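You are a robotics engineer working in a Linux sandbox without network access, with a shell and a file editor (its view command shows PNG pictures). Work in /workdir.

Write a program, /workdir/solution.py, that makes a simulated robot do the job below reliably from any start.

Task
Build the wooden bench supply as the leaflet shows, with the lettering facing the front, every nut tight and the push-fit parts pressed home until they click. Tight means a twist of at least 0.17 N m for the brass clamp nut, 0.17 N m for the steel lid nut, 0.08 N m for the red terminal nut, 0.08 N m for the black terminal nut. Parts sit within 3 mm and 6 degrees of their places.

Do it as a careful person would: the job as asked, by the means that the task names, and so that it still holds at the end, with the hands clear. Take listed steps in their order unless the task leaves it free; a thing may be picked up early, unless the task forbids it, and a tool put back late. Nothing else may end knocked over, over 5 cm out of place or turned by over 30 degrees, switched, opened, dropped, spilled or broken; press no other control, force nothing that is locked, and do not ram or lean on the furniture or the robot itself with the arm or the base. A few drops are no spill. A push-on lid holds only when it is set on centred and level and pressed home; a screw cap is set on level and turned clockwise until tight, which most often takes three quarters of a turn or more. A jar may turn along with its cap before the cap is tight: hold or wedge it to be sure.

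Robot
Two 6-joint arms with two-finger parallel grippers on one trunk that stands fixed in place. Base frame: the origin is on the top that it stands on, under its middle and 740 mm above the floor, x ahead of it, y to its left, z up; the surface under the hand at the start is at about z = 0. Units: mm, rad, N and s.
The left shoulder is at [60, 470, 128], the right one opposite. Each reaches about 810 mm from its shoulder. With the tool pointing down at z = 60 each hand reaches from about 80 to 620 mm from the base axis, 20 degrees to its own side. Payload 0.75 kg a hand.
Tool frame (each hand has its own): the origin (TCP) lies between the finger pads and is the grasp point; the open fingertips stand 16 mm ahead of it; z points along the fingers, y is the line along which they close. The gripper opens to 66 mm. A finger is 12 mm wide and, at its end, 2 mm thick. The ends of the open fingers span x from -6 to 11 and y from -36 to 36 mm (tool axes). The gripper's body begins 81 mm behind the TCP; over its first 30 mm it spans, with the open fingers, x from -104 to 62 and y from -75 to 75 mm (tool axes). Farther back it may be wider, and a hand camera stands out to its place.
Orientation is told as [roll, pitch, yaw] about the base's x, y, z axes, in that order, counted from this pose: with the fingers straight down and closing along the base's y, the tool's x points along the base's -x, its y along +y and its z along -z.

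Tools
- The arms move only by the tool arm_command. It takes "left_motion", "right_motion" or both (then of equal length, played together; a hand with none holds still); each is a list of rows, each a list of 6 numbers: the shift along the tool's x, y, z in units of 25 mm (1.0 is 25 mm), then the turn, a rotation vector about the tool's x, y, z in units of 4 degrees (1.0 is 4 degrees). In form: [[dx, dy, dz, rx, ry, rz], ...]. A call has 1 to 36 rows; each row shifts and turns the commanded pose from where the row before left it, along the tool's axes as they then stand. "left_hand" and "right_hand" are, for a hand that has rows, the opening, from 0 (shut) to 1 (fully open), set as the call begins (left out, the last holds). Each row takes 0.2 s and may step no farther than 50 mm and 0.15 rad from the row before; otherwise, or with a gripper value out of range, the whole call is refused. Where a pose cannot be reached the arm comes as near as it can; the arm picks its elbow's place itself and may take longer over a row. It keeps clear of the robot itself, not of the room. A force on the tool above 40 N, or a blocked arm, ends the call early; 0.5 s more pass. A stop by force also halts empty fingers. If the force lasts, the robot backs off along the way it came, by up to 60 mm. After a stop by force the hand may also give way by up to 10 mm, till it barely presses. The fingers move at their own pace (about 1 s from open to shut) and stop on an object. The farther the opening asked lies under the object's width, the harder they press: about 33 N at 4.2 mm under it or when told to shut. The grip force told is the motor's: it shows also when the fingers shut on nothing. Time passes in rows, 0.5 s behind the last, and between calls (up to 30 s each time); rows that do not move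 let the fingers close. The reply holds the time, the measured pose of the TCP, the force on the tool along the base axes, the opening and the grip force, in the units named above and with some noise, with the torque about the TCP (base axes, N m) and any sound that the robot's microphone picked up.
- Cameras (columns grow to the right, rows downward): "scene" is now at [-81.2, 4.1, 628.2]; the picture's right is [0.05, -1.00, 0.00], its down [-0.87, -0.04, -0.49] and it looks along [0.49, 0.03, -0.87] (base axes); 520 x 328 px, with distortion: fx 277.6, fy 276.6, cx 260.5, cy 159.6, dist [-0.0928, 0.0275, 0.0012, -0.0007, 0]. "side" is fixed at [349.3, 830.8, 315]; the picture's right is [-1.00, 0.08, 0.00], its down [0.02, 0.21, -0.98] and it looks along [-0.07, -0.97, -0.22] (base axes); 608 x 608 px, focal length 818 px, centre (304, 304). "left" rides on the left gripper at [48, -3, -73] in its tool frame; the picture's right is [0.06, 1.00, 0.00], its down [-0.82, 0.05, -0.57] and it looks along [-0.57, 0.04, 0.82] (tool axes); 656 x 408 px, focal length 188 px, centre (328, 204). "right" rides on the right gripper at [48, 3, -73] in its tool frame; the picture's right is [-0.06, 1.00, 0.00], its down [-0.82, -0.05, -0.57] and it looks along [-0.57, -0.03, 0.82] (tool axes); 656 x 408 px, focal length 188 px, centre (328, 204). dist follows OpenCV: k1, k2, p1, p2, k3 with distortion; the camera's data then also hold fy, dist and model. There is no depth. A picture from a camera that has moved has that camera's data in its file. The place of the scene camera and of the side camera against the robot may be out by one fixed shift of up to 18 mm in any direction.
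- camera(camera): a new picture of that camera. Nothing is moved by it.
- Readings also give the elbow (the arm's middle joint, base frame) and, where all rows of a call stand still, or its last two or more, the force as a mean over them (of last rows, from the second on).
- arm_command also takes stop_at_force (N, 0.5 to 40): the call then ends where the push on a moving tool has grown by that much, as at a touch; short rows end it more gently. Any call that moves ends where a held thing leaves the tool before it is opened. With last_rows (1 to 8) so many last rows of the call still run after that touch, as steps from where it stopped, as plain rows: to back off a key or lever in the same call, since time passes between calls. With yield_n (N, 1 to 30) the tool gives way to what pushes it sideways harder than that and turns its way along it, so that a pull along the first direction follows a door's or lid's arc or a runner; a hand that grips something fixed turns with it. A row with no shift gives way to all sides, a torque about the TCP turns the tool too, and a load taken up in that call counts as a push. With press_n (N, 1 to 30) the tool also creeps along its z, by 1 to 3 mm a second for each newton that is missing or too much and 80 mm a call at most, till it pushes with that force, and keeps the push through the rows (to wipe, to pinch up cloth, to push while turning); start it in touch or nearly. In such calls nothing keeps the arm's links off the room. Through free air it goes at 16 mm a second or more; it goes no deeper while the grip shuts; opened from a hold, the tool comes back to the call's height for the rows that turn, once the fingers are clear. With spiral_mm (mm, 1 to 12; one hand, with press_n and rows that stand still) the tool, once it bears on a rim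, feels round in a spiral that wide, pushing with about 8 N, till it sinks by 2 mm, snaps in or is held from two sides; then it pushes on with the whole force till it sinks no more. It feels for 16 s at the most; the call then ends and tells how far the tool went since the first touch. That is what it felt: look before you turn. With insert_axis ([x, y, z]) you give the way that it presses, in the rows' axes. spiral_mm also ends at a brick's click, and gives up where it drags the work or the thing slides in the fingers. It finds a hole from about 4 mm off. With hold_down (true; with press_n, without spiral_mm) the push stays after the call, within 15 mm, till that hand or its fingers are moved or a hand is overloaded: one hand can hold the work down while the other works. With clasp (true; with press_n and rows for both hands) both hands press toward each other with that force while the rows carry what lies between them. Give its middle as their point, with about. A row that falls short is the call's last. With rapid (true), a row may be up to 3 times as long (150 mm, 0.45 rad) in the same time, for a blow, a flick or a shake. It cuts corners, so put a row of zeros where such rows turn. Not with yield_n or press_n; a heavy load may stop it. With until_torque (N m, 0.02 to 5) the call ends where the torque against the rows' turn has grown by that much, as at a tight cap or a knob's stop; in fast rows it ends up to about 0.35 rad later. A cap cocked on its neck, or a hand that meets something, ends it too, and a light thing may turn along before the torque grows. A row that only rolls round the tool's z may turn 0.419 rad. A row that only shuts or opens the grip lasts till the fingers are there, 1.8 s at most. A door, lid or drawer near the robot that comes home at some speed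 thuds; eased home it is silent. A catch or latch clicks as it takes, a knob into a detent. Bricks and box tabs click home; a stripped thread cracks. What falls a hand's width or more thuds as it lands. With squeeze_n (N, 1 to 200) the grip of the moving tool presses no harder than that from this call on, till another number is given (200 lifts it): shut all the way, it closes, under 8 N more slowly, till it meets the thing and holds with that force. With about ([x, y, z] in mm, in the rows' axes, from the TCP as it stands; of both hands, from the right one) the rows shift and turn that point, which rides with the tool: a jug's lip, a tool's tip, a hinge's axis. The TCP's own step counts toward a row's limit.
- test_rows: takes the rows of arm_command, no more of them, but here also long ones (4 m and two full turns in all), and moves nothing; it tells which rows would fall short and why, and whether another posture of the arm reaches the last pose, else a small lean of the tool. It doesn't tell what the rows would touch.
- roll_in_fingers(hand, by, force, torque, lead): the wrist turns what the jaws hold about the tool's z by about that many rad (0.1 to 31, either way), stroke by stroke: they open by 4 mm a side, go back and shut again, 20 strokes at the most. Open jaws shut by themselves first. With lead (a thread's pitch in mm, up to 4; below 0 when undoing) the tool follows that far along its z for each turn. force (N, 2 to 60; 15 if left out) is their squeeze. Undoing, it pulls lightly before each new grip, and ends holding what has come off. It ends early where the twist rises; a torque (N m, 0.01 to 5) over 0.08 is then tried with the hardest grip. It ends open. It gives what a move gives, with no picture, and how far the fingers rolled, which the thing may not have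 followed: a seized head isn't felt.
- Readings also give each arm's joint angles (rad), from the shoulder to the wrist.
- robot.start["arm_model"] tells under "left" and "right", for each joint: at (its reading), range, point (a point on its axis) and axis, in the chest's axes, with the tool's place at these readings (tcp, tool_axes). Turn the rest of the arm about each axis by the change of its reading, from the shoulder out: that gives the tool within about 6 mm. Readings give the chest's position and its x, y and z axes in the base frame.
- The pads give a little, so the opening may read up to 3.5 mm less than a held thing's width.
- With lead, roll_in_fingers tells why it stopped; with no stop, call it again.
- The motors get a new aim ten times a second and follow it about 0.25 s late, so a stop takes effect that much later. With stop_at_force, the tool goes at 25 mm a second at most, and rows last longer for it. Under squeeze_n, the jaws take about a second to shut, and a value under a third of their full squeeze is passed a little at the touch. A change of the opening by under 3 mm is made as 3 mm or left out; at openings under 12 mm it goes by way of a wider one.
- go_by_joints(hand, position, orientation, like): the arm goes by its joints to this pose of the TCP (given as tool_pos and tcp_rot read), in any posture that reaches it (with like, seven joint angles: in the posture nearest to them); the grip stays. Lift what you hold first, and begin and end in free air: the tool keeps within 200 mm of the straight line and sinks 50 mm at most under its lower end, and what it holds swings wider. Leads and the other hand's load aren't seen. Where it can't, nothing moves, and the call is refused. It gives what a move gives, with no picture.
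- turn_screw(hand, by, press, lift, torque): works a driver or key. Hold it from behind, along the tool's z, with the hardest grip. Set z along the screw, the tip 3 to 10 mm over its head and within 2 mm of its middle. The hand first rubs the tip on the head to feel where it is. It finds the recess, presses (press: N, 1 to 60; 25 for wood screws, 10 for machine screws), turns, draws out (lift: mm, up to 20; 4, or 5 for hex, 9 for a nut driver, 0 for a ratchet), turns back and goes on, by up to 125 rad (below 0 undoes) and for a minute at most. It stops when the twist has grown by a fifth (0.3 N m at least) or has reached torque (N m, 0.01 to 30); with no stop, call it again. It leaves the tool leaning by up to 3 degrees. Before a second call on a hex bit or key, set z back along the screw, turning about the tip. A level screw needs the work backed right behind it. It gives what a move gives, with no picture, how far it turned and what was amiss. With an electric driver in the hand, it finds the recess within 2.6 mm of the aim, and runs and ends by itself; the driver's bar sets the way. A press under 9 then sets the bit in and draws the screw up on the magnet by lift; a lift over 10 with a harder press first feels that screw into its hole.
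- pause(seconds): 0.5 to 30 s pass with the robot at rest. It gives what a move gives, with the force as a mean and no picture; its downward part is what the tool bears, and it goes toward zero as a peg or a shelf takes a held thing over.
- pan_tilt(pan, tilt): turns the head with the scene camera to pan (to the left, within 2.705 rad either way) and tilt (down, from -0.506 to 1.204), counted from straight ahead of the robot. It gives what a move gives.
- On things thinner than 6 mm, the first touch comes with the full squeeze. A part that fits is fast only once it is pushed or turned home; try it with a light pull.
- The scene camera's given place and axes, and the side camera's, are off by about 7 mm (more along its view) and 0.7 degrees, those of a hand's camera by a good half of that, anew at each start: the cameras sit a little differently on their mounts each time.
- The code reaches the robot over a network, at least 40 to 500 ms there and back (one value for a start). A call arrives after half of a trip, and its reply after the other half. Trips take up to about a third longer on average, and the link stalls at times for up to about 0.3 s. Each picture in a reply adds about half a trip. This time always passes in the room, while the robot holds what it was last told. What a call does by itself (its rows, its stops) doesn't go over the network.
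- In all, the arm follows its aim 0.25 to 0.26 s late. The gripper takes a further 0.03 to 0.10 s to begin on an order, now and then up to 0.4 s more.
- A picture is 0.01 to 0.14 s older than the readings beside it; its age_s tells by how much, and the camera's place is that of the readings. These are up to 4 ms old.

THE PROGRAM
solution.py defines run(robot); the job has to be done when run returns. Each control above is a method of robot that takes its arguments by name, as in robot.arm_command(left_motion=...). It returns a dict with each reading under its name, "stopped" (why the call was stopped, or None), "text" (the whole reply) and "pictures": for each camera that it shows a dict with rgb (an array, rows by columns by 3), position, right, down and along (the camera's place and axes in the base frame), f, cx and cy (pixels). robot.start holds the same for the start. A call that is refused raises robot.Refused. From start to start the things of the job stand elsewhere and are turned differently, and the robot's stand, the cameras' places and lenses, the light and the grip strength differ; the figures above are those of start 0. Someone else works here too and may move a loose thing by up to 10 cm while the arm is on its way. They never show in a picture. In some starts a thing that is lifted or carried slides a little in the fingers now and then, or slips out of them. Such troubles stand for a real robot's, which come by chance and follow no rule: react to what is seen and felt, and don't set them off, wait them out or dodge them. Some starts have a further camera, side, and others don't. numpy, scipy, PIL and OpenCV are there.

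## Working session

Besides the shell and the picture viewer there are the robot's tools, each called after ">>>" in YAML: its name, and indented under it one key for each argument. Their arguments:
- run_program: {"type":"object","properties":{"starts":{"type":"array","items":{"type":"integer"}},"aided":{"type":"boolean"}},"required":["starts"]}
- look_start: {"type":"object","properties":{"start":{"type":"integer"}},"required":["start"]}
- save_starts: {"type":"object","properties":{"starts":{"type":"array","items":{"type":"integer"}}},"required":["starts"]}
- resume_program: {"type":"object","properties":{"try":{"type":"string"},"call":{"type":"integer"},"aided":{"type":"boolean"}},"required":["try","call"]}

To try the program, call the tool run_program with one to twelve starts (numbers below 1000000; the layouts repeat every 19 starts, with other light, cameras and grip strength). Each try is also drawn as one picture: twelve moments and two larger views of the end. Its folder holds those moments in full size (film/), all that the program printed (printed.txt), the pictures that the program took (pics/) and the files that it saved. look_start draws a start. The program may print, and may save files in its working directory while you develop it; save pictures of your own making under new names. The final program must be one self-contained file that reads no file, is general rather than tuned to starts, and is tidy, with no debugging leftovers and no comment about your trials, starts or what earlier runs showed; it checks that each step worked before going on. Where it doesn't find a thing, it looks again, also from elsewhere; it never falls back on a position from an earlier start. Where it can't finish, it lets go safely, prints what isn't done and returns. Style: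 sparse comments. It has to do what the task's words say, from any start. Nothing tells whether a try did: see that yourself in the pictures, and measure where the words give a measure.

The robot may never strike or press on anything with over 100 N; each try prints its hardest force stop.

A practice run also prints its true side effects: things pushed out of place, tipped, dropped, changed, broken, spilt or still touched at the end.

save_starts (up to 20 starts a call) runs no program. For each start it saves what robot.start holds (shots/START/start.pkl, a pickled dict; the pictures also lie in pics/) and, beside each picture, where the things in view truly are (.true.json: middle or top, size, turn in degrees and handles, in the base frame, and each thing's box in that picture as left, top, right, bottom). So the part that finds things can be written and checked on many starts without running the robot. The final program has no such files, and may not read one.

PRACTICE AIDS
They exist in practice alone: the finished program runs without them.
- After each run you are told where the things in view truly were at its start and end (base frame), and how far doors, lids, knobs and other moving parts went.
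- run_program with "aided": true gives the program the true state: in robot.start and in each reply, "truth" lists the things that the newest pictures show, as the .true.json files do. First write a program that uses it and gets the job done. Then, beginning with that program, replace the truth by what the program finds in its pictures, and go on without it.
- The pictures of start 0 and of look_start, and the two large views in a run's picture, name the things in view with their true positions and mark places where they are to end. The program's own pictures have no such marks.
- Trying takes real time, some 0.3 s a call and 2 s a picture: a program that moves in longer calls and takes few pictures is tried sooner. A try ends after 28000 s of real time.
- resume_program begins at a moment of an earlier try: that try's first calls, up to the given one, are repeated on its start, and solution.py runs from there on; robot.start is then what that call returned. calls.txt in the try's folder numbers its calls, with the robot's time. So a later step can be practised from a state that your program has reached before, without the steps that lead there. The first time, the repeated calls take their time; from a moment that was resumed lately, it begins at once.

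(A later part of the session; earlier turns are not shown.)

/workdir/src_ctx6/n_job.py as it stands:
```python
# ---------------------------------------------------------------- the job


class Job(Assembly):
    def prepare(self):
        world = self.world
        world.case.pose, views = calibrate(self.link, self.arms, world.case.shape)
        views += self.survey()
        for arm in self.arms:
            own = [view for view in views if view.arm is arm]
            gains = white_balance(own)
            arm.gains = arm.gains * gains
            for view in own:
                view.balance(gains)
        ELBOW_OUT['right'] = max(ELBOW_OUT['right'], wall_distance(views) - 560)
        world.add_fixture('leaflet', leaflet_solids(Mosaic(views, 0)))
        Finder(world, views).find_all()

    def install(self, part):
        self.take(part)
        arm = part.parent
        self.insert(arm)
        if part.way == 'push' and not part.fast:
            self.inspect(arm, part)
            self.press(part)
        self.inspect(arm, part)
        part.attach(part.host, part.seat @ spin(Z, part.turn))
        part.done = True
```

View /workdir/v/a.png

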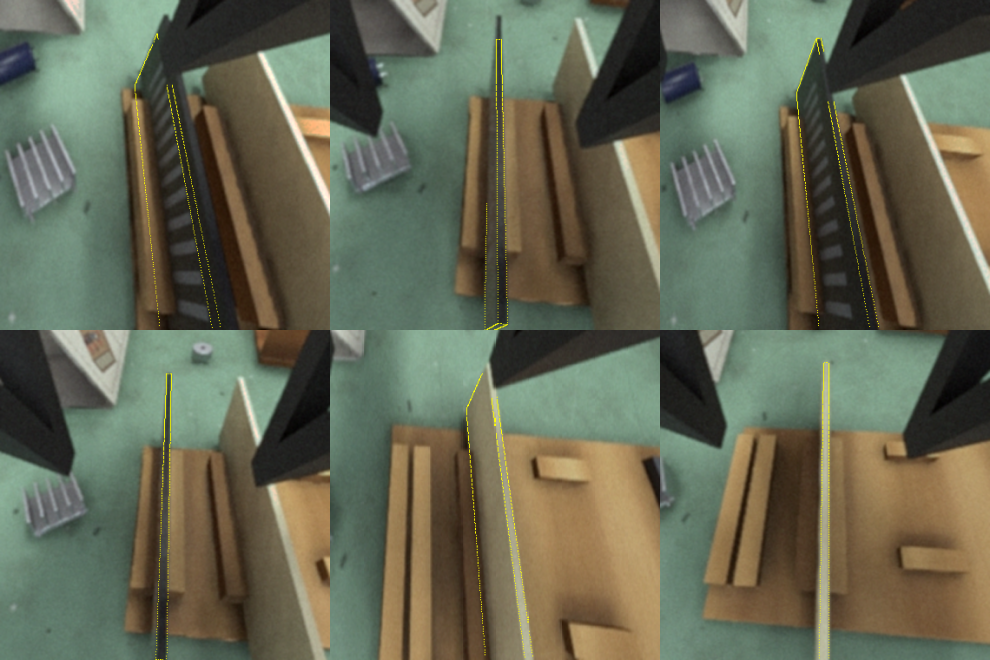

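```bash
cd /workdir && ls && wc -l src/*.py && cat src/m_seat.py
```

```text
__pycache__
an1.py
an2.py
an3.py
ba0.py
build.py
cal.py
cal0.py
cols.py
cols2.py
dall.sh
data.py
det.py
dev.py
e1.py
e2.py
e3.py
e4.py
e5.py
e6.py
e7.py
e8.py
ed.py
fing0.py
fing1.py
fitall.py
fitcase.py
fitcase2.py
geo.py
jl.py
lint.py
m_old.txt
mont.py
nt.sh
off.py
pall.sh
pics
plan_all.py
plot.py
rd.py
rec.py
res.sh
runs
shots
show.py
solution.py
src
src_ctx5
src_ctx6
src_ctx7
src_old
start0
t.py
tools_truth.py
tq.py
tq2.py
tq3.py
tq4.py
up.py
v
xdev.py
xlib.py
xskill.py
    82 src/a_base.py
    80 src/b_kin.py
   110 src/c_shape.py
   196 src/d_view.py
   145 src/e_models.py
   123 src/f_find.py
   233 src/g_arm.py
   113 src/h_calib.py
   140 src/i_kit.py
   108 src/j_world.py
   107 src/j_zfind.py
   251 src/k_plan.py
   285 src/l_hands.py
   218 src/m_seat.py
   102 src/n_job.py
  2293 total
# ---------------------------------------------------------------- seating and fixing parts

PROBES = [(0, 0), (0, 0), *circle(0, 0, 1.4, 6), (0, 0), *circle(0, 0, 2.6, 9)]
EFFORTS = [(2, 0), (4, 0), (5, 1.2), (8, 2), (11, 2)]
PITCH, STROKES = 1.0, 26


class Assembly(Hands):
    """Bringing a held part onto its seat and fixing it there."""

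    def observe(self, arm):
        view = arm.look()
        self.check_hold(arm, view)
        self.track(arm.held.host, [view], 1.5, search=False)
        if arm.held.thin:
            self.watch(arm)

    def watch(self, arm):
        """Has the other hand see from the side how a panel hangs over the case."""
        part, case, watcher = arm.held, self.world.case, self.other(arm)
        if watcher.parked:
            post = self.planner.lookout(watcher, arm)
            if not post:
                return
            watcher.grip(66)
            self.go(watcher, *post)
        view = watcher.look()
        view.hide([*watcher.bulk, *arm.bulk])
        others = [*self.world.near(case.middle, 200, case, *self.world.members[0]), (part.shape, part.pose)]
        fit = Fit(self.world.work(), [view], case.pose, belief((3, 3, 2), (0.5, 0.5, 1)), others)
        if fit.score > 0.25:
            view.pose, view.tool = case.pose @ inv(fit.pose) @ view.pose, arm.pose
            self.check_hold(arm, view)

    @staticmethod
    def seat_pose(arm):
        """The tool's pose at which the held part sits on its seat."""
        return arm.held.seated @ inv(arm.held.local)

    def present(self, arm):
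        """Brings the held part over its seat, with a first look at the work from a safe height."""
        part = arm.held
        self.park(self.other(arm))
        part.turn, = self.planner.seating(arm, part, arm.hold)[1] or (part.turn,)
        rise, views = part.entry + 16, []
        safe = self.world.case.top - apply(part.seated, part.shape.corners)[:, 2].min()
        for height in (safe, rise) if safe > rise + 20 else (rise,):
            for view in self.look_beside(arm, self.seat_pose(arm), height):
                self.check_hold(arm, view)
                views.append(view)
            if views:
                self.track(self.world.case, views)
        views.append(self.look_down(arm, self.seat_pose(arm), rise))
        self.check_hold(arm, views[-1])
        self.track(part.host, views[-3 if part.name == 'lid' else -2:], search=len(views) == 1)
        if part.thin:
            self.watch(arm)

    def engage(self, arm):
        """Feels the held part into the mouth of its seat."""
        part = self.link.awaited = arm.held
        inside = part.entry - part.lead
        arm.line(raised(self.seat_pose(arm), part.entry + 9), 4.0)
        for k, probe in enumerate(PROBES):
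            arm.close_in(shift(*probe, part.entry) @ self.seat_pose(arm), part.local[:3, 3], 3.0, 0.6, 7)
            arm.dip(np.clip(part.height - max(inside, part.entry - 2.5), 1, 9), 2)
            for mm, newtons, wiggle in ((0.5, 2.5, 2.5), (2, 5, 0), (2, 6, 2))[:3 if k % 3 == 1 else 2]:
                if part.height > inside and not part.fast:
                    arm.dip(mm, newtons, wiggle)
            if part.height < part.entry - 1.5 or k % 3 == 0:
                self.observe(arm)
            if part.fast or part.height < inside + 0.2 * part.lead and part.lift < part.entry - 0.4 * part.lead:
                return
            arm.dip(-5)
        raise Trouble(f'the {part.name} would not go in')

    def lower(self, arm):
        """Takes an engaged part down its guide, and eases it on where it sticks."""
        part, stalls = arm.held, 0
        for _ in range(30):
            before = part.height
            if before < part.drop + 1.0 or stalls == len(EFFORTS):
                return
            if before > part.drop + 7 and stalls < 2:
                arm.line(raised(self.seat_pose(arm), max(before - 8, part.drop + 4)), 3.0, free=False)
                stalls = 1
            else:
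                arm.dip(min(before - part.drop, 6), *EFFORTS[stalls])
            stalls = 0 if before - part.height > 4 else stalls + 1
            if stalls == 3 and part.height > part.drop + 4:
                self.observe(arm)
                arm.line(raised(self.seat_pose(arm), part.height + 1), 3.0, free=False)

    @staticmethod
    def push(arm, part, travel, most):
        """Pushes harder and harder, until the part clicks, the fingers slide or the force is at its limit."""
        for newtons, wiggle in ((5, 0), (10, 0), (13, 1), (18, 0), (23, 0), (27, 0), (31, 0), (36, 0), (42, 0), (50, 0)):
            if part.fast or arm.get('ft_force')[2] > most or travel() < -2:
                break
            if not arm.dip(np.clip(travel(), 0, 2 if newtons > 5 else 8), newtons, wiggle):
                break

    def let_go(self, arm):
        part = arm.held
        self.release(arm, part.host)
        part.pose = raised(part.seated, 0 if part.fast else max(part.height, 0))
        arm.line(raised(arm.pose, max(part.top - arm.pose[2, 3] + 24, 30)), 6.0)

    def press(self, part, most):
        """Presses a part down with the fingertips; returns the arm that did it."""
        options = [(g.cost + reach_cost(arm.hand, part.pose @ g.pose), arm, g) for arm in self.arms for g in press_grips(part)]
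        plan = cheapest(options, lambda arm, g: self.planner.crowding(part, part.pose, g, g.width))[1]
        if not plan:
            raise Trouble(f'the {part.name} cannot be pressed')
        arm, grip = plan
        self.inspect(part, self.approach(arm, part, grip))
        arm.grip(grip.width)
        arm.line(raised(part.pose @ grip.pose, 8), 6.0)
        arm.close_in(part.pose @ grip.pose, within=0.8, tries=4)
        bottom = (part.seated @ grip.pose)[2, 3] - 3.5
        self.push(arm, part, lambda: max(arm.pose[2, 3] - bottom, 0), most)
        arm.relax()
        arm.line(raised(arm.pose, 30), 6.0)
        return arm

    def inspect(self, part, views):
        """Sees how a part lies on its seat."""
        self.track(part.host, views, 2.0, search=False)
        prior = belief((1.5, 1.5, 3), (2, 2, 0.1 if part.turns is ANY_TURN else 2))
        guesses = [raised(part.seated, z) for z in {3, round(part.height), *range(0, int(part.entry), 6)}]
        fit = max((self.fit(part, views, prior, g, spans=(6, 3, 2)) for g in guesses), key=lambda f: f.score)
        part.pose = fit.pose
        if fit.score < 0.18 or not part.engaged:
            part.lose()
            raise Trouble(f'the {part.name} is not on its seat')
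        return fit

    def seen_home(self, arm, part, mm, degrees):
        arm.grip(66)
        self.inspect(part, [arm.look(), *self.look_beside(arm, arm.pose, 0)])
        _, high, turned = part.misfit(part.pose)
        return high < mm and turned < degrees

    def secure(self, part):
        """Presses a part that was let go, until it is heard or seen to be home."""
        for most, mm in ((12, 2.2), (20, 2.6)) if part.way == 'set' else ((29, None), (37, 1.5)):
            arm = self.press(part, most)
            if part.fast or mm and self.seen_home(arm, part, mm, 4.5):
                return
        raise Trouble(f'the {part.name} did not go home')

    def nut_height(self, arm, nut):
        """Looks at a nut that stands free on its stud."""
        view = arm.look()
        self.track(nut.host, [view], 2.0)
        guesses = [raised(nut.pose, dz) for dz in (0, 2, -2, min(nut.drop - nut.height, -4))]
        fits = [self.fit(nut, [view], belief((0.4, 0.4, 2.5), 0.3), g, spans=(4, 2)) for g in guesses]
        nut.pose = max(fits, key=lambda f: f.score - 0.005 * abs(nut.misfit(f.pose)[1] - nut.height)).pose
        height = nut.height
        nut.pose = raised(nut.seated, max(height, 0))
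        return height

    def screw(self, arm, nut):
        """Runs an engaged nut down stroke by stroke, until it twice resists on its seat."""
        height, grip, resisted = nut.height, arm.hold, False
        askew = gap6(inv(grip.pose), nut.local)
        centred = norm(askew[:2]) < 1.3 and tilt_of(nut.pose[:3, 2], -arm.pose[:3, 2]) < 4
        for _ in range(STROKES):
            start = arm.rolled
            tight = centred and self.stroke(arm, nut, height)
            height -= PITCH * (arm.rolled - start) / (2 * np.pi)
            nut.attach(nut.host, raised(nut.seat, max(height, 0)))
            arm.held, centred = None, True
            arm.relax()
            if tight:
                arm.grip(grip.width + 8)
                if resisted:
                    return arm.line(raised(arm.pose, 30), 6.0)
            arm.roll(-ROLL, gap=grip.width + 8)
            height = self.nut_height(arm, nut)
            resisted = tight and height < 1.8
            self.regrip(arm, nut, grip)
        raise Trouble(f'the {nut.name} did not come tight')

    def regrip(self, arm, nut, grip):
        T = nut.pose @ grip.pose
        T = T @ spin(Z, heading(T[:3, :3].T @ arm.pose[:3, 0]))
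        if norm(gap6(arm.pose @ shift(z=12), T @ shift(z=12))[:3] * (1, 1, 0.5)) > 0.9 or tilt_of(T[:3, 2], arm.pose[:3, 2]) > 2:
            arm.close_in(T, within=0.5, tries=3)
        arm.held = nut
        nut.attach(arm)

    def stroke(self, arm, nut, height):
        """Turns a nut, slowly where it may meet its seat; tells whether it bore its torque with a margin."""
        quick = min(arm.rolled + (height - 0.9) / PITCH * 2 * np.pi, ROLL)
        arm.dip(0.5, 5, gap=0)
        free = arm.roll(max(quick, arm.rolled + 0.1), 0.2, still=2, until_torque=0.12)
        if free and height > 1.5:
            arm.drags.append(arm.twist)
        drag = np.median(arm.drags or [0.11])
        while arm.rolled < ROLL - 0.35 and nut.misfit(nut.pose)[0] < 3:
            if (not free or arm.twist > drag + 0.07) and self.tighten(arm, nut, drag):
                return True
            free = arm.roll(min(arm.rolled + 1, ROLL), 0.06, until_torque=0.07)
        return False

    @staticmethod
    def tighten(arm, nut, drag):
        """Turns on in small steps while the twist beyond the wrist's own drag is short of the nut's torque."""
        arm.dip(0, 6)
        aim, most = arm.rolled + 0.02, 0.0
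        for _ in range(5):
            aim += 0.04
            arm.roll(aim, 0.04, still=3)
            most = max(most, arm.twist - drag)
            if most > 1.2 * nut.torque + 0.05:
                break
        return most > nut.torque
```

```bash
cd /workdir && cat src/n_job.py src/l_hands.py
```

```text
# ---------------------------------------------------------------- the job

ATTEMPTS = 7


class Job(Assembly):
    def prepare(self):
        world = self.world
        world.case.pose, views = calibrate(self.link, self.arms, world.case.shape)
        views += self.survey()
        for arm in self.arms:
            own = [view for view in views if view.arm is arm]
            gains = white_balance(own)
            arm.gains = arm.gains * gains
            for view in own:
                view.balance(gains)
        ELBOW_OUT['right'] = max(ELBOW_OUT['right'], wall_distance(views) - 560)
        world.add_fixture('leaflet', leaflet_solids(Mosaic(views, 0)))
        Finder(world, views).find_all()

    def fit_part(self, part, afresh):
        """Takes a part from wherever it is to its seat and fixes it there; afresh, it is first drawn out of that seat."""
        if part.local is None:
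            self.find(part)
        resumed = part.engaged and not isinstance(part.parent, Arm) and (part.way == 'screw' or not afresh)
        if resumed:
            part.turn = min(part.turns, key=lambda turn: abs(wrap(heading((inv(part.host.pose) @ part.pose)[:3, 0]) - turn)))
            if part.way == 'push':
                return self.secure(part)
        plan = resumed and self.planner.direct(part)[1]
        if plan:
            arm, grip = plan
            self.inspect(part, self.approach(arm, part, grip))
            self.pick(arm, part, grip)
        else:
            if not any(arm.held for arm in self.arms):
                self.slide_case()
            arm = self.take(part)
            self.present(arm)
            self.engage(arm)
        if part.way == 'push':
            self.push(arm, part, lambda: part.height, 24)
        else:
            self.lower(arm)
        if part.way == 'screw':
            return self.screw(arm, part)
        self.let_go(arm)
        if not (part.fast or part.way == 'set' and self.seen_home(arm, part, 1.8, 2.4)):
            self.secure(part)

    def back_off(self):
        """Leaves in its seat whatever has got there, and lifts the hands clear."""
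        for arm in self.arms:
            with contextlib.suppress(Trouble):
                if arm.held is self.world.case:
                    self.release(arm)
                elif arm.held and (arm.held.engaged or arm.held.fast):
                    self.let_go(arm)
                elif not arm.parked:
                    arm.relax()
                    arm.line(within_reach(arm.hand, raised(arm.pose, np.clip(200 - arm.pose[2, 3], 0, 45))), 6.0)

    def install(self, part):
        """Fits a part, and tries again from whatever state a mishap leaves."""
        for attempt in range(ATTEMPTS):
            try:
                if attempt % 3 == 2 and isinstance(part.parent, Arm):
                    self.stow(part.parent)
                self.fit_part(part, attempt % 3 == 0)
                break
            except Trouble as trouble:
                print(f'While fitting the {part.name}: {trouble}.')
                self.back_off()
            if part.fast:
                break
        else:
            raise Trouble(f'the {part.name} could not be fitted')
        part.attach(part.host, part.seat @ spin(Z, part.turn))
        part.done, self.link.awaited = True, None

    def finish(self):
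        """Lays down what the hands still hold and takes them clear."""
        self.back_off()
        for arm in self.arms:
            with contextlib.suppress(Trouble):
                if arm.held:
                    self.stow(arm)
                self.park(arm)
        left = [part.name for part in self.world.parts if not part.done]
        print('Not done: ' + ', '.join(left) + '.' if left else 'The bench supply is built.')


def run(robot):
    job = Job(robot)
    try:
        job.prepare()
        for part in job.world.parts:
            job.install(part)
    except Trouble as trouble:
        print(f'Stopped: {trouble}.')
    finally:
        job.finish()
# ---------------------------------------------------------------- handling parts

SURVEY = [(150, 60, 0), (300, 60, 0), (430, 60, 0), (430, 220, 0), (430, 380, 0), (290, 380, 0), (290, 220, 0),
          (150, 220, 0), (200, 330, 90), (160, 160, 150)]
BESIDE = [(-40, 45), (-40, -45), (-55, 0), (-25, 70), (-25, -70), (55, 0)]
WIDE = [(0, 105), (0, -105), (40, 90), (40, -90)]
SLIDES = [(0, 3, 0), (0, 7, 0), (0, -4, 0), (4, 0, 0), (-4, 0, 0), (0, 1, 10), (0, 1, -10), (0, 2, 22), (0, 2, -22)]


class Hands:
    """Looking at parts, taking them and letting them go."""

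    def __init__(self, robot):
        self.link, self.world = Link(robot), World()
        self.arms = [Arm(self.link, hand) for hand in SIDE]
        self.planner = Planner(self.world, self.arms)

    def other(self, arm):
        return self.arms[1 - self.arms.index(arm)]

    def go(self, arm, goal):
        if not arm.move(*self.world.route(arm, goal, self.other(arm).bulk)):
            raise Trouble(f'the {arm.hand} arm was stopped on its way')

    def park(self, arm):
        if not arm.parked:
            self.go(arm, home(arm.hand))

    def views_from(self, arm, places):
        """Views from high over some (x, y, yaw)."""
        views = []
        self.park(self.other(arm))
        arm.grip(66)
        for x, y, yaw in places:
            T = within_reach(arm.hand, tool((x, y, 165), yaw, -10))
            if slack(arm.hand, T) > 0 and self.world.room(arm, T, self.world.placed()) > MARGIN:
                self.go(arm, T)
                views.append(arm.look())
        return views

    def survey(self):
        return [view for arm in self.arms for s in [SIDE[arm.hand]]
                for view in self.views_from(arm, [(x, -s * y, s * yaw) for x, y, yaw in SURVEY])]

    def views_around(self, point):
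        """Views by the nearer free hand of the surroundings of a point."""
        arm = min((arm for arm in self.arms if not arm.held), key=lambda arm: norm(point - shoulder(arm.hand)))
        places = np.array([(-60, 70), (-60, -70), (50, -70), (50, 70), (0, 0)]) + point[:2]
        return self.views_from(arm, [(x, y, 0) for x, y in np.clip(places, (130, -400), (440, 400))])

    def find(self, part):
        """Looks for a part near where it was last, then all over the table."""
        if part.last_seen is not None:
            point = apply(part.last_seen, part.shape.middle)
            Finder(self.world, self.views_around(point), square(point, 190)).find(part)
        if part.local is None:
            Finder(self.world, self.survey()).find(part)
        if part.local is None:
            raise Trouble(f'the {part.name} was not found')

    def find_case(self):
        case, work = self.world.case, self.world.work()
        views = self.views_around(case.middle)
        yaws = heading(case.pose[:3, 0]) + np.arange(-48, 49, 6)
        guesses = [T for _, T in Mosaic(views, 40, square(case.middle, 240), 3.0).search(work, np.eye(4), yaws, 4)]
        prior = belief((20, 20, 1.5), (0.5, 0.5, 15))
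        fit = max((Fit(work, views, T, prior, (), (16, 10, 6, 3, 2), spacing=4) for T in [case.pose, *guesses]), key=lambda f: f.score)
        if fit.score > 0.22:
            case.pose = fit.pose

    def look_beside(self, arm, T, rise):
        """Views from beside a working pose; from farther out if the hand holds something large."""
        views, obstacles = [], self.world.placed()
        places, count = (WIDE, 2) if arm.held and arm.held.shape.radius > 100 else (BESIDE, 1)
        flat = lean(T[:3, 2], -Z) @ T[:3, :3]
        for more, aside in itertools.product((15, 45, 80), places):
            eye = frame(T[:3, 3] + flat[:, :2] @ aside + Z * (rise + more), T)
            if len(views) < count and slack(arm.hand, eye) > 0 and self.world.room(arm, eye, obstacles) > MARGIN:
                self.go(arm, eye)
                views.append(arm.look())
        return views

    def look_down(self, arm, T, rise):
        self.go(arm, within_reach(arm.hand, raised(T, rise)))
        return arm.look()

    def fit(self, thing, views, prior, anchor, guess=None, spans=(8, 4, 2)):
        others = self.world.near(apply(anchor, thing.shape.middle), thing.shape.radius + 80, thing)
        return Fit(thing.shape, views, anchor if guess is None else guess, prior, others, spans, anchor)

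    def measure(self, part, views):
        """Refines the poses of a loose part and its neighbours; tells whether it is still there."""
        finder = Finder(self.world, views)
        for neighbour in self.world.loose(part, 35.0):
            score, T = finder.judge(neighbour, neighbour.pose)
            if score > FOUND:
                neighbour.pose = T
        score, T = finder.polish(part, *finder.judge(part, part.pose))
        if score > 0.8 * FOUND:
            part.pose = T
        return score > 0.8 * FOUND

    def track(self, host, views, mm=3.0, search=True):
        """Moves the case, with all that is on it, to where the views show it, and above all one of its members."""
        case, work = self.world.case, self.world.work()
        others = self.world.near(case.middle, 200, case, *self.world.members[0])
        level = shift(*case.pose[:2, 3]) @ spin(Z, heading(case.pose[:3, 0]))
        fit = Fit(work, views, case.pose, belief((mm, mm, 1.5), (0.5, 0.5, mm / 1.5)), others, (6, 3, 2), level, 3.5)
        pivot = shift(*views[-1].tool[:3, 3])
        for reach, turn in ((7, 7), (16, 14), (28, 22)):
            if fit.score > 0.3 or not search:
                break
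            guesses = [shift(*rot(Z * k * np.pi / 3) @ X * reach) @ level for k in range(6)]
            guesses += [pivot @ spin(Z, turn * k) @ inv(pivot) @ level for k in SIDES]
            prior = belief((20, 20, 1.5), (0.5, 0.5, 15))
            fit = max(fit, *(Fit(work, views, g, prior, others, (16, 10, 6, 3, 2), spacing=4) for g in guesses), key=lambda f: f.score)
        if fit.score > 0.2 and fit.count > 60:
            case.pose = fit.pose
        elif search:
            self.find_case()
            raise Trouble('the case was not seen where it had been')
        if host is not case:
            case.pose = self.fit(host, views, belief(0.8, 0.4), host.pose, spans=(3, 2)).pose @ inv(host.local)
        return fit

    def clear_height(self, arm, part, T):
        """How far above a working pose the open hand is clear of everything."""
        top, obstacles = part.top - apply(T, (0, 0, 16.5))[2], self.world.placed()
        return next((h for h in top + np.arange(20, 80, 10) if self.world.room(arm, raised(T, h), obstacles) > 7), top + 80)

    def approach(self, arm, part, grip):
        """Brings the open hand over a grip and returns the views on the way."""
        self.park(self.other(arm))
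        arm.grip(66)
        T = part.pose @ grip.pose
        rise = self.clear_height(arm, part, T)
        return self.look_beside(arm, T, rise) + [self.look_down(arm, T, rise)]

    def fetch(self, part, arm, grip, leeway):
        """Lifts a loose part; tells whether it lay as it should for this grip, within some leeway in the grip's cost."""
        cost = self.planner.pick_cost(part, grip)
        if not self.measure(part, self.approach(arm, part, grip)):
            part.lose()
            return False
        if self.planner.pick_cost(part, grip) > cost + leeway or reach_cost(arm.hand, part.pose @ grip.pose) == np.inf:
            return False
        self.pick(arm, part, grip)
        arm.line(raised(arm.pose, 25 + part.engaged * (part.entry - part.height)), 5.0)
        self.check_hold(arm, arm.look())
        return True

    def pick(self, arm, part, grip):
        part.last_seen, T = part.pose, part.pose @ grip.pose
        arm.grip(grip.opening)
        arm.line(raised(T, max(part.top - apply(T, (0, 0, 16.5))[2] + 5, 9)), 6.0)
        arm.line(raised(T, 8), 4.0)
        arm.close_in(T, within=0.6, tries=7)
        self.clasp(arm, part, grip)

    def clasp(self, arm, part, grip):
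        """Shuts the fingers, which centre the part between them."""
        gap = arm.grip(0)
        if not max(grip.width - 4.5, 0.5) < gap < grip.width + 2.5:
            arm.grip(grip.opening)
            raise Trouble(f'the {part.name} did not come between the fingers')
        arm.held, arm.width, arm.hold = part, grip.width, grip
        part.attach(arm)
        point = apply(part.local, grip.point)
        squared = frame(point * (1, 0, 1), lean(part.local[:3, :3] @ grip.pose[:3, 1], Y))
        part.local = squared @ shift(*-point) @ part.local

    def check_hold(self, arm, view):
        """Refines how a part lies in the fingers, where it may have slid; a panel seen edge on does not show that."""
        part, T, edge_on = arm.held, view.tool @ arm.held.local, arm.held.thin and view.arm is arm
        spreads = ((0.05, 0.25, 0.05), (0.6, 0.05, 0.6)) if edge_on else ((1.5, 0.25, 1.0), (0.6, 2.5, 0.6))
        prior = belief(*spreads, view.tool, apply(view.tool, (0, 0, 12)) - T[:3, 3])
        others = self.world.near(T[:3, 3], part.shape.radius + 80)
        fit, still = (Fit(part.shape, [view], T, prior * k, others) for k in (1, 400))
        slides = [view.tool @ shift(x, 0, 12 + z) @ spin(Y, turn) @ shift(z=-12) @ part.local for x, z, turn in SLIDES if not edge_on]
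        slid = max([fit, *(Fit(part.shape, [view], guess, prior, others) for guess in slides)], key=lambda f: f.score)
        trust = 1 if fit.score > 1.15 * still.score + 0.04 else min(fit.score / 0.45, 1) ** 2
        if slid.score > 1.15 * max(fit.score, still.score) + 0.04:
            fit, trust = slid, 1
        part.local = nudge(part.local, trust * gap6(part.local, inv(view.tool) @ fit.pose))
        view.hide([(fingers(view.gap), view.tool), (part.shape, view.tool @ part.local)])
        return fit

    def release(self, arm, parent=None, spare=9):
        part = arm.held
        arm.relax()
        part.attach(parent)
        arm.held = None
        arm.grip(arm.width + spare)

    def put_down(self, arm, Q):
        part = arm.held
        self.check_hold(arm, self.look_down(arm, Q @ inv(part.local), 30))
        T = Q @ inv(part.local)
        arm.line(raised(T, 10), 4.0)
        arm.close_in(T, apply(part.local, part.shape.middle), 2.0, 1.5, 3)
        arm.dip(5, 2)
        self.release(arm)
        part.pose = part.nearest_rest(part.pose) if part.rests else Q
        arm.line(raised(arm.pose, 30), 6.0)

    def stow(self, arm):
        plan = self.planner.resting(arm)
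        if not plan:
            raise Trouble(f'no place was found for the {arm.held.name}')
        self.park(self.other(arm))
        self.put_down(arm, *plan)

    def hand_over(self, giver, given, taken, H):
        part, taker = giver.held, self.other(giver)
        self.go(giver, H @ inv(part.local))
        self.check_hold(giver, giver.look())
        taker.grip(taken.opening)
        self.go(taker, backed(part.pose @ taken.pose, 50))
        P, hand = part.pose, [(fingers(round(giver.gap)), giver.pose)]
        for back in (20, 0):
            view = taker.look()
            fit = max((Fit(part.shape, [view], shift(*d) @ P, belief(3, 1.5), hand, anchor=P)
                       for d in 4 * np.array([0 * X, X, -X, Y, -Y, Z, -Z])), key=lambda f: f.score)
            P = fit.pose
            taker.line(backed(P @ taken.pose, back), 4.0)
        taker.settle(P @ taken.pose)
        held = part.local
        part.pose = P
        try:
            self.clasp(taker, part, taken)
        except Trouble:
            part.local = held
            taker.line(backed(taker.pose, 50), 6.0)
            raise
        giver.held = None
        giver.relax()
        giver.grip(given.opening)
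        giver.line(backed(giver.pose, 50), 6.0)
        self.park(giver)
        self.check_hold(taker, taker.look())

    def take(self, part):
        """Gets a part into a hand with a grip that can seat it, by way of the other hand or the table if need be."""
        planner = self.planner
        for leeway in range(2, 32, 3):
            for arm in self.arms:
                if arm.held is part and arm.hold in seat_grips(part):
                    return arm
                if arm.held:
                    self.stow(arm)
            if part.local is None:
                self.find(part)
            blockers = self.world.covers(part)
            direct = not blockers and planner.direct(part)[1]
            if direct:
                self.fetch(part, *direct, leeway)
                continue
            passing = not blockers and part.low and planner.handover(part)[1]
            if passing:
                if self.fetch(part, *passing[:2], leeway):
                    self.hand_over(*passing)
                continue
            moved, plan = part, not blockers and part.rests and planner.closer(part)[1]
            for blocker in blockers or self.world.loose(part, 40.0):
                if not plan and blocker.rests:
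                    moved, plan = blocker, planner.aside(blocker)[1]
            if not plan:
                part.lose()
                raise Trouble(f'no grip was found for the {part.name}')
            if self.fetch(moved, *plan[:2], leeway):
                self.put_down(plan[0], plan[2])
        raise Trouble(f'the {part.name} could not be taken')

    def slide_case(self):
        """Draws the case closer if its nuts would be out of easy reach."""
        case, plan = self.world.case, self.planner.case_move()
        if plan:
            arm, grip, goal = plan
            self.track(case, self.approach(arm, case, grip))
            self.pick(arm, case, grip)
            arm.line(goal @ inv(case.local), 3.0, free=False)
            self.release(arm)
            arm.line(raised(arm.pose, 50), 6.0)
            arm.grip(66)
            self.track(case, [arm.look()], 5.0)
```

```bash
cd /workdir && cat src/g_arm.py src/i_kit.py
```

```text
# ---------------------------------------------------------------- driving an arm

STIFFNESS = 200000.0


class Trouble(Exception):
    """A step did not work out."""


class Link:
    """The robot and its newest readings."""

    def __init__(self, robot):
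        self.robot, self.reply, self.awaited = robot, robot.start, None

    def ask(self, control, **arguments):
        """Calls a control, and marks the awaited part as fast if it is heard to click."""
        try:
            reply = getattr(self.robot, control)(**arguments)
        except self.robot.Refused as error:
            raise Trouble(f'{control} was refused: {error}')
        if self.awaited and any(sound in reply['text'] for sound in ('click', 'snap')):
            self.awaited.fast = True
        return reply

    def call(self, control, **arguments):
        self.reply = self.ask(control, **arguments)
        return self.reply

    def picture(self, camera):
        return self.ask('camera', camera=camera)['pictures'][camera]


class Arm:
    """One arm. Its poses are true ones: the readings plus the calibrated joint offsets."""

    def __init__(self, link, hand):
        self.link, self.hand = link, hand
        self.offsets, self.mount, self.gains = np.zeros(6), np.eye(4), np.ones(3)
        self.camera = inv(self.read_pose()) @ View(link.reply['pictures'][hand]).pose
        self.aim, self.held, self.hold, self.width = self.reading(), None, None, 0.0
        self.drags = []

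    def get(self, name):
        return np.array(self.link.reply[f'{self.hand}_{name}'])

    def read_pose(self):
        return frame(self.get('tool_pos'), Rotation.from_euler('xyz', self.get('tcp_rot')).as_matrix() @ DOWN)

    def reading(self):
        q = joints(self.hand, self.read_pose())
        return np.delete(self.get('joint angles'), 2) if q is None else q

    @property
    def q(self):
        return self.reading() + self.offsets

    @property
    def pose(self):
        return forward(self.hand, self.q)

    @property
    def gap(self):
        return self.width if self.held else float(self.get('finger_gap'))

    @property
    def parked(self):
        return norm(gap6(self.pose, home(self.hand))[:3]) < 30

    @property
    def bulk(self):
        return [(fingers(round(self.gap)), self.pose), (gripper_body(), self.pose)]

    def friction(self, q):
        """How far each motor's aim must lead before the joint follows; at the shoulder it grows with the load."""
        reach = UPPER * np.sin(q[1] + CRANK) + FORE / 2 * np.sin(q[1] + q[2])
        return np.array([4.0, 2.8 + 0.024 * abs(reach), 4.0, 2.0, 1.5, 4.0]) / 1000

    def solve(self, T):
        if slack(self.hand, T) < -0.2:
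            raise Trouble(f'the {self.hand} arm cannot reach {T[:3, 3].round()}')
        return joints(self.hand, T)

    def send(self, rows, aim, **options):
        """One call of the arm; tells whether nothing stopped it, and raises Trouble if the held part is gone."""
        stopped = self.link.call('arm_command', **{f'{self.hand}_motion': np.array(rows).tolist()}, **options)['stopped']
        self.aim = self.reading() if stopped else aim
        if self.held and self.get('finger_gap') < max(0.8 * self.width - 3, 0.5):
            part, self.held = self.held, None
            part.lose()
            raise Trouble(f'the {part.name} slipped out of the fingers')
        return not stopped

    def play(self, aims, **options):
        """Sends the motors through some joint aims, one row each; tells whether nothing stopped them."""
        aims = np.clip(aims, JOINT_LOW + 0.01, JOINT_HIGH - 0.01)
        aims = [q for a, b in zip([self.aim, *aims], aims) for q in self.leg(a, b, 48.0, 0.145)]
        for k in range(0, len(aims), 36):
            chain = [self.aim, *aims[k:k + 36]]
            poses = [forward(self.hand, q) for q in chain]
            steps = [inv(A) @ B for A, B in zip(poses, poses[1:])]
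            if not self.send([[*(D[:3, 3] / 25), *(rotvec(D) / (4 * DEG))] for D in steps], chain[-1], **options):
                return False
        return True

    def follow(self, path, free=True, **options):
        """Takes the joints along a path, with each aim ahead by the joint's friction."""
        last, lead, aims = self.q, self.aim - self.reading(), []
        way, friction = np.zeros(6), self.friction(path[-1])
        for q in path:
            moves = np.abs(q - last) > 0.0005 + 0.1 * friction
            way, last = np.where(moves, np.sign(q - last), way), np.where(moves, q, last)
            aims.append(last - self.offsets + np.where(way == 0, lead, way * friction))
        done = self.play(aims + aims[-1:], **options)
        if done and free:
            lead = self.aim - self.reading()
            self.aim -= np.where(way == 0, lead - np.clip(lead, -friction, friction), 0.8 * (lead - way * friction))
        return done

    def leg(self, start, goal, mm, rad):
        """Joint angles from start to goal, in steps that shift and turn the tool by no more than this."""
        count, excess = 1, 1.0
        while excess >= 1:
            count = int(np.ceil(count * excess))
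            path = np.linspace(start, goal, count + 1)
            frames = [forward(self.hand, q) for q in path]
            steps = np.array([gap6(A, B) for A, B in zip(frames, frames[1:])])
            excess = max(norm(steps[:, :3], axis=1).max() / mm, norm(steps[:, 3:], axis=1).max() / rad,
                         np.abs(path[1] - path[0]).max() / (1.2 * rad)) + 1e-6
        return list(path[1:])

    def joint_path(self, poses, pace):
        goals = [self.solve(T) for T in poses]
        return [q for a, b in zip([self.q, *goals], goals) for q in self.leg(a, b, pace, 0.12)]

    def move(self, *poses, pace=36.0, **options):
        """Goes through some poses, resting at each so that no corner is cut."""
        goals, path = [self.solve(T) for T in poses], []
        for a, b in zip([self.q, *goals], goals):
            path += [a, a][:len(path)] + self.leg(a, b, pace, 0.12)
        return self.follow(path, **options)

    def line(self, T, pace=8.0, **options):
        start = self.pose
        way = gap6(start, T)
        count = int(max(norm(way[:3]) / pace, norm(way[3:]) / 0.1)) + 1
        return self.follow([self.solve(nudge(start, way * (k + 1) / count)) for k in range(count)], **options)

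    def settle(self, T, within=0.9):
        for _ in range(4):
            if norm(gap6(self.pose @ shift(z=12), T @ shift(z=12))[:3]) > within:
                self.follow([self.solve(T)])

    def fine_step(self, T, point):
        """The step of the shoulder and the wrist that brings a point of the tool and its heading to pose T."""
        spot, q, which = shift(*point), self.q, [1, 3, 4, 5]
        for _ in range(2):
            here, J = forward(self.hand, q), jacobian(self.hand, q)[:, which]
            J = np.r_[J[:3] + np.cross(J[3:].T, here[:3, :3] @ point).T, J[5:]]
            q[which] += np.linalg.solve(J, gap6(here @ spot, T @ spot)[[0, 1, 2, 5]])
        return q - self.q, -1 / J[2, 0]

    def close_in(self, T, point=(0, 0, 12), above=0.0, within=0.4, tries=6):
        """Comes down to some height over a pose, on the arc along which the shoulder alone reaches it."""
        q = self.solve(T)
        per_mm = self.fine_step(T, point)[1] * np.eye(6)[1]
        for _ in range(3):
            self.follow(self.leg(self.q, q - per_mm * (above + 5), 4.0, 0.1))
            if np.abs(self.fine_step(T, point)[0][3:5]).max() < 0.015:
                break
        for k in range(tries):
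            step = self.fine_step(T, point)[0] - per_mm * above
            aside, high = 215 * norm(step[3:5]), step[1] / per_mm[1]
            if aside < within * (1 + 0.1 * k) and -1.2 < high < 0.8:
                break
            step[1] *= not -1.2 < high < 0.8
            self.follow([self.q + step])
        return 215 * norm(self.fine_step(T, point)[0][3:5])

    def dip(self, mm, newtons=0.0, wiggle=0.0, gap=None):
        """Lowers the tool by the shoulder alone, and on by what makes it push, while the wrist circles and twists by some mm."""
        J = jacobian(self.hand, self.q)
        lever = -J[2, 1]
        step = np.eye(6)[1] * (mm / lever + newtons * lever / STIFFNESS)
        path = [self.q + step * k for k in np.linspace(0, 1, min(int(abs(step[1] * lever) / 2), 6) + 2)[1:]]
        for k in range(1, 22 * (wiggle > 0)):
            size = wiggle * min(k / 11, 1, (21 - k) / 3)
            aside = np.linalg.solve(J[:2, 3:5], size * np.array([np.cos(k * 0.9), np.sin(k * 0.9)]))
            path.append(self.q + step + np.r_[0, 0, 0, aside, 0.02 * size * np.sin(k * 1.3)])
        if gap is None:
            return self.follow(path, free=False)
        return self.follow([self.q] + path, free=False, **{f'{self.hand}_hand': gap / 66})

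    def relax(self):
        """Takes back whatever the motors push with."""
        rest = 0.3 * self.friction(self.q)
        self.play([self.reading() + np.clip(self.aim - self.reading(), -rest, rest)] * 2)

    def roll(self, to, pace=0.4, gap=None, still=0, **options):
        """Sets the grip, then turns the last joint alone to a clockwise angle; tells whether nothing stopped it."""
        way = to - SIDE[self.hand] * self.aim[5]
        count = min(int(abs(way) / pace) + 1, 32)
        rows = [[0, 0, 0, 0, 0, way / count / (4 * DEG)]] * count
        rows += [[0] * 6] * still
        if gap is not None:
            rows, options[f'{self.hand}_hand'] = [[0] * 6] * 2 + rows, gap / 66
        return self.send(rows, np.r_[self.aim[:5], SIDE[self.hand] * to], **options)

    @property
    def rolled(self):
        return SIDE[self.hand] * self.reading()[5]

    @property
    def twist(self):
        """The clockwise torque that the last joint gives."""
        return -self.get('wrist_torque') @ self.read_pose()[:3, 2]

    def grip(self, gap, **options):
        self.play([self.aim], **{f'{self.hand}_hand': float(np.clip(gap / 66, 0, 1))}, **options)
        return float(self.get('finger_gap'))

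    def look(self):
        view = View(self.link.picture(self.hand), self.gains)
        view.arm, view.gap = self, round(self.gap * 2) / 2
        view.reading = joints(self.hand, view.pose @ inv(self.camera))
        return self.locate(view)

    def locate(self, view):
        """Places a view by the present calibration and marks the fingers in it."""
        view.tool = forward(self.hand, view.reading + self.offsets)
        view.pose = view.tool @ self.mount @ self.camera
        view.hide([(fingers(view.gap), view.tool)])
        return view
# ---------------------------------------------------------------- the parts and their places

ROUND = [rot(Z * a * DEG) @ Y for a in range(0, 180, 15)]
ANY_TURN = range(0, 360, 15)
EITHER_WAY = UPRIGHT, ON_SIDE


class Thing:
    """A shape with a pose that rides on a parent: another thing, an arm, or none for the table.

    rests: the ways in which it may lie, the usual one first; racked: where the rack may hold it.
    A pinch is (point, closing axes, width).
    """

    def __init__(self, name, solids, pinches=(), rests=(UPRIGHT,), racked=None, rolls=False):
        self.name, self.shape = name, Shape(solids, matt=name == 'transformer')
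        self.pinches, self.rests, self.racked, self.rolls = pinches, [self.grounded(T) for T in rests], racked, rolls
        self.parent, self.local, self.last_seen = None, None, None
        self.way, self.turns, self.done = 'set', (0,), False

    @property
    def pose(self):
        return self.local if self.parent is None else self.parent.pose @ self.local

    @pose.setter
    def pose(self, T):
        self.local = T if self.parent is None else inv(self.parent.pose) @ T

    @property
    def middle(self):
        return apply(self.pose, self.shape.middle)

    @property
    def top(self):
        return apply(self.pose, self.shape.corners)[:, 2].max()

    def grounded(self, T):
        """The pose of like tilt in which the thing lies on the table, over the origin."""
        return shift(*-apply(T, self.shape.middle)[:2], -apply(T, self.shape.corners)[:, 2].min()) @ T

    def nearest_rest(self, T):
        """The pose on the table that is most like T."""
        ups = [rest[2, :3] for rest in self.rests] + [T[2, :3] * (1, 1, 0)] * int(self.rolls and abs(T[2, 2]) < 0.7)
        R = lean(T[:3, :3] @ min(ups, key=lambda up: tilt_of(up, T[2, :3])), Z) @ T[:3, :3]
        return shift(*apply(T, self.shape.middle)[:2]) @ self.grounded(frame(R=R))

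    def looks_round(self, T):
        return self.turns is ANY_TURN and abs(T[2, 2]) > 0.9

    def attach(self, parent, local=None):
        self.local = (self.pose if parent is None else inv(parent.pose) @ self.pose) if local is None else local
        self.parent = parent

    def lose(self):
        self.last_seen = self.pose
        self.parent, self.local = None, None


class Part(Thing):
    """A part with its seat on a host.

    way: how it is fixed; entry: how far above the seat it first meets the host; lead: how much deeper it is surely in;
    turns: the turns that fit; drop: how far above the seat it slides on by itself or meets its thread;
    low: pinches that leave its top free for the other hand; spare: pinches that only serve to carry it.
    """

    def __init__(self, name, solids, host, seat, way, entry, lead, pinches, turns=(0,), low=(), spare=(),
                 torque=0.0, drop=0.0, **more):
        super().__init__(name, solids, pinches, **more)
        self.host, self.seat, self.way, self.entry, self.lead = host, shift(*seat), way, entry, lead
        self.turns, self.turn, self.low, self.spare, self.torque, self.drop = turns, 0, low, spare, torque, drop
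        self.fast, self.thin = False, pinches[0][2] < 4

    @property
    def seated(self):
        return self.host.pose @ self.seat @ spin(Z, self.turn)

    @property
    def height(self):
        return (inv(self.seated) @ self.pose)[2, 3]

    @property
    def lift(self):
        """How far its most raised corner is above its place."""
        return (apply(inv(self.seated) @ self.pose, self.shape.corners) - self.shape.corners)[:, 2].max()

    def misfit(self, T):
        """How far a pose is beside the seat, above it, and turned from it in degrees."""
        D = inv(self.seated) @ T
        turned = 0 if self.turns is ANY_TURN else min(abs(wrap(heading(D[:3, 0]) + self.turn - a)) for a in self.turns)
        return norm(D[:2, 3]), D[2, 3], max(tilt_of(D[:3, 2]), turned)

    @property
    def engaged(self):
        """Whether the part is in the mouth of its seat or deeper."""
        aside, high, turned = self.misfit(self.pose)
        return aside < 4 and -5 < high < self.entry - self.lead / 3 and turned < 12


def round_part(name, solids, host, seat, way, entry, lead, height, rests=(UPRIGHT, ON_SIDE, UPSIDE_DOWN), **more):
    width = 2 * max(norm(s.low[:, :2], axis=1).mean() for s in solids) - 0.2
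    return Part(name, solids, host, seat, way, entry, lead, [((0, 0, height), ROUND, width)], ANY_TURN, rests=rests, rolls=True, **more)


def panel(name, colour, case, y, slot, **more):
    return Part(name, [box(-69.5, 69.5, -1.5, 1.5, 0, 60, colour)], case, (0, y, 12), 'set', 60, 5,
                [((x, 0, 30), [Y], 3) for x in (0, -20, 20)], low=[((x, 0, 48), [Y], 3) for x in (-45, 45)],
                drop=16, rests=(), racked=shift(0, slot, 6), **more)


def kit():
    """The case and its parts, in the leaflet's order."""
    case = Thing('case', case_solids(), [((70.5 * k, y, 62), [X], 9) for y in (0, -30, 25) for k in SIDES])
    board = Part('board', board_solids(), case, (0, -36, 22.6), 'set', 6, 3, [((0, -11, 8), [X], 9.6), ((0, -11, 10), [Y], 15.4)])
    lid = Part('lid', lid_solids(), case, (0, 0, 78), 'set', 20, 5, [((x, 34.5, 22.5), [Y], 11.5) for x in (0, -10, 10)])
    parts = [
        round_part('transformer', transformer_solids(), case, (0, 42, 13), 'set', 44, 5, 20, EITHER_WAY),
        round_part('disc', disc_solids(), case, (0, 42, 43), 'set', 14, 4, 3, drop=3.5, racked=shift(-28, -209, 16)),
        round_part('brass nut', nut_solids(11.65, 4.3, 16, BRASS), case, (0, 42, 47), 'screw', 10, 2, 10.5, torque=0.17, drop=6.5),
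        board,
        Part('heat sink', sink_solids(), board, (24, 0, 0), 'push', 5, 1.5, [((0, 2, 23), [X], 32)],
             low=[((0, 1, 6), [X], 32)], spare=[((0, 3, 15), [Z], 30)], rests=[spin(X, 103), spin(X, -90)]),
        Part('capacitor', capacitor_solids(), board, (-22, 0, 0), 'push', 5, 1.5, [((0, 0, 23), ROUND, 22)],
             low=[((0, 0, 6), ROUND, 22)], rests=[ON_SIDE], rolls=True),
        panel('back panel', BLACK, case, 79, 45, turns=(0, 180)),
        panel('front panel', CREAM, case, -79, 0),
        lid,
        *(round_part('lid nut', nut_solids(10.68, 4, 15, STEEL), lid, (54 * k, 62, 0), 'screw', 14.3, 4, 10,
                     torque=0.17, drop=3) for k in SIDES),
        Part('outlet', plug_solids((11.8, 8, 8), (9.9, 6, 12), BLUE), lid, (8, -12, 0), 'push', 12, 4,
             [((0, 0, 6), [Y], 16), ((0, 0, 6), [X], 23.6)], (0, 180), spare=[((0, 3, -2), [Z], 20)],
             rests=[spin(X, 79), UPRIGHT, UPSIDE_DOWN]),
        Part('voltmeter', voltmeter_solids(), lid, (-35.65, -12, 0), 'push', 14, 4, [((0, 0, 6), [Y], 29.8), ((0, 0, 6), [X], 48.6)],
             rests=[UPRIGHT, spin(X, 82), spin(X, -82), UPSIDE_DOWN]),
        Part('switch', switch_solids(), lid, (43.85, -12, 0), 'push', 12, 4, [((0, 0, 6), [Y], 22), ((0, 0, 6), [X], 16)],
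             spare=[((3, 0, -1), [Z], 22)], rests=[spin(Y, -82), UPRIGHT, spin(Y, 82)]),
        *(round_part(name, nut_solids(8.1, 0.1, 13, colour), lid, (x, -58, 4), 'screw', 9.8, 2.5, 9, EITHER_WAY, torque=0.08, drop=3)
          for name, colour, x in (('red nut', RED, -48), ('black nut', BLACK, -8))),
        round_part('knob', knob_solids(), lid, (44, -58, 2), 'push', 11.5, 2.5, 11)]
    return case, parts
```

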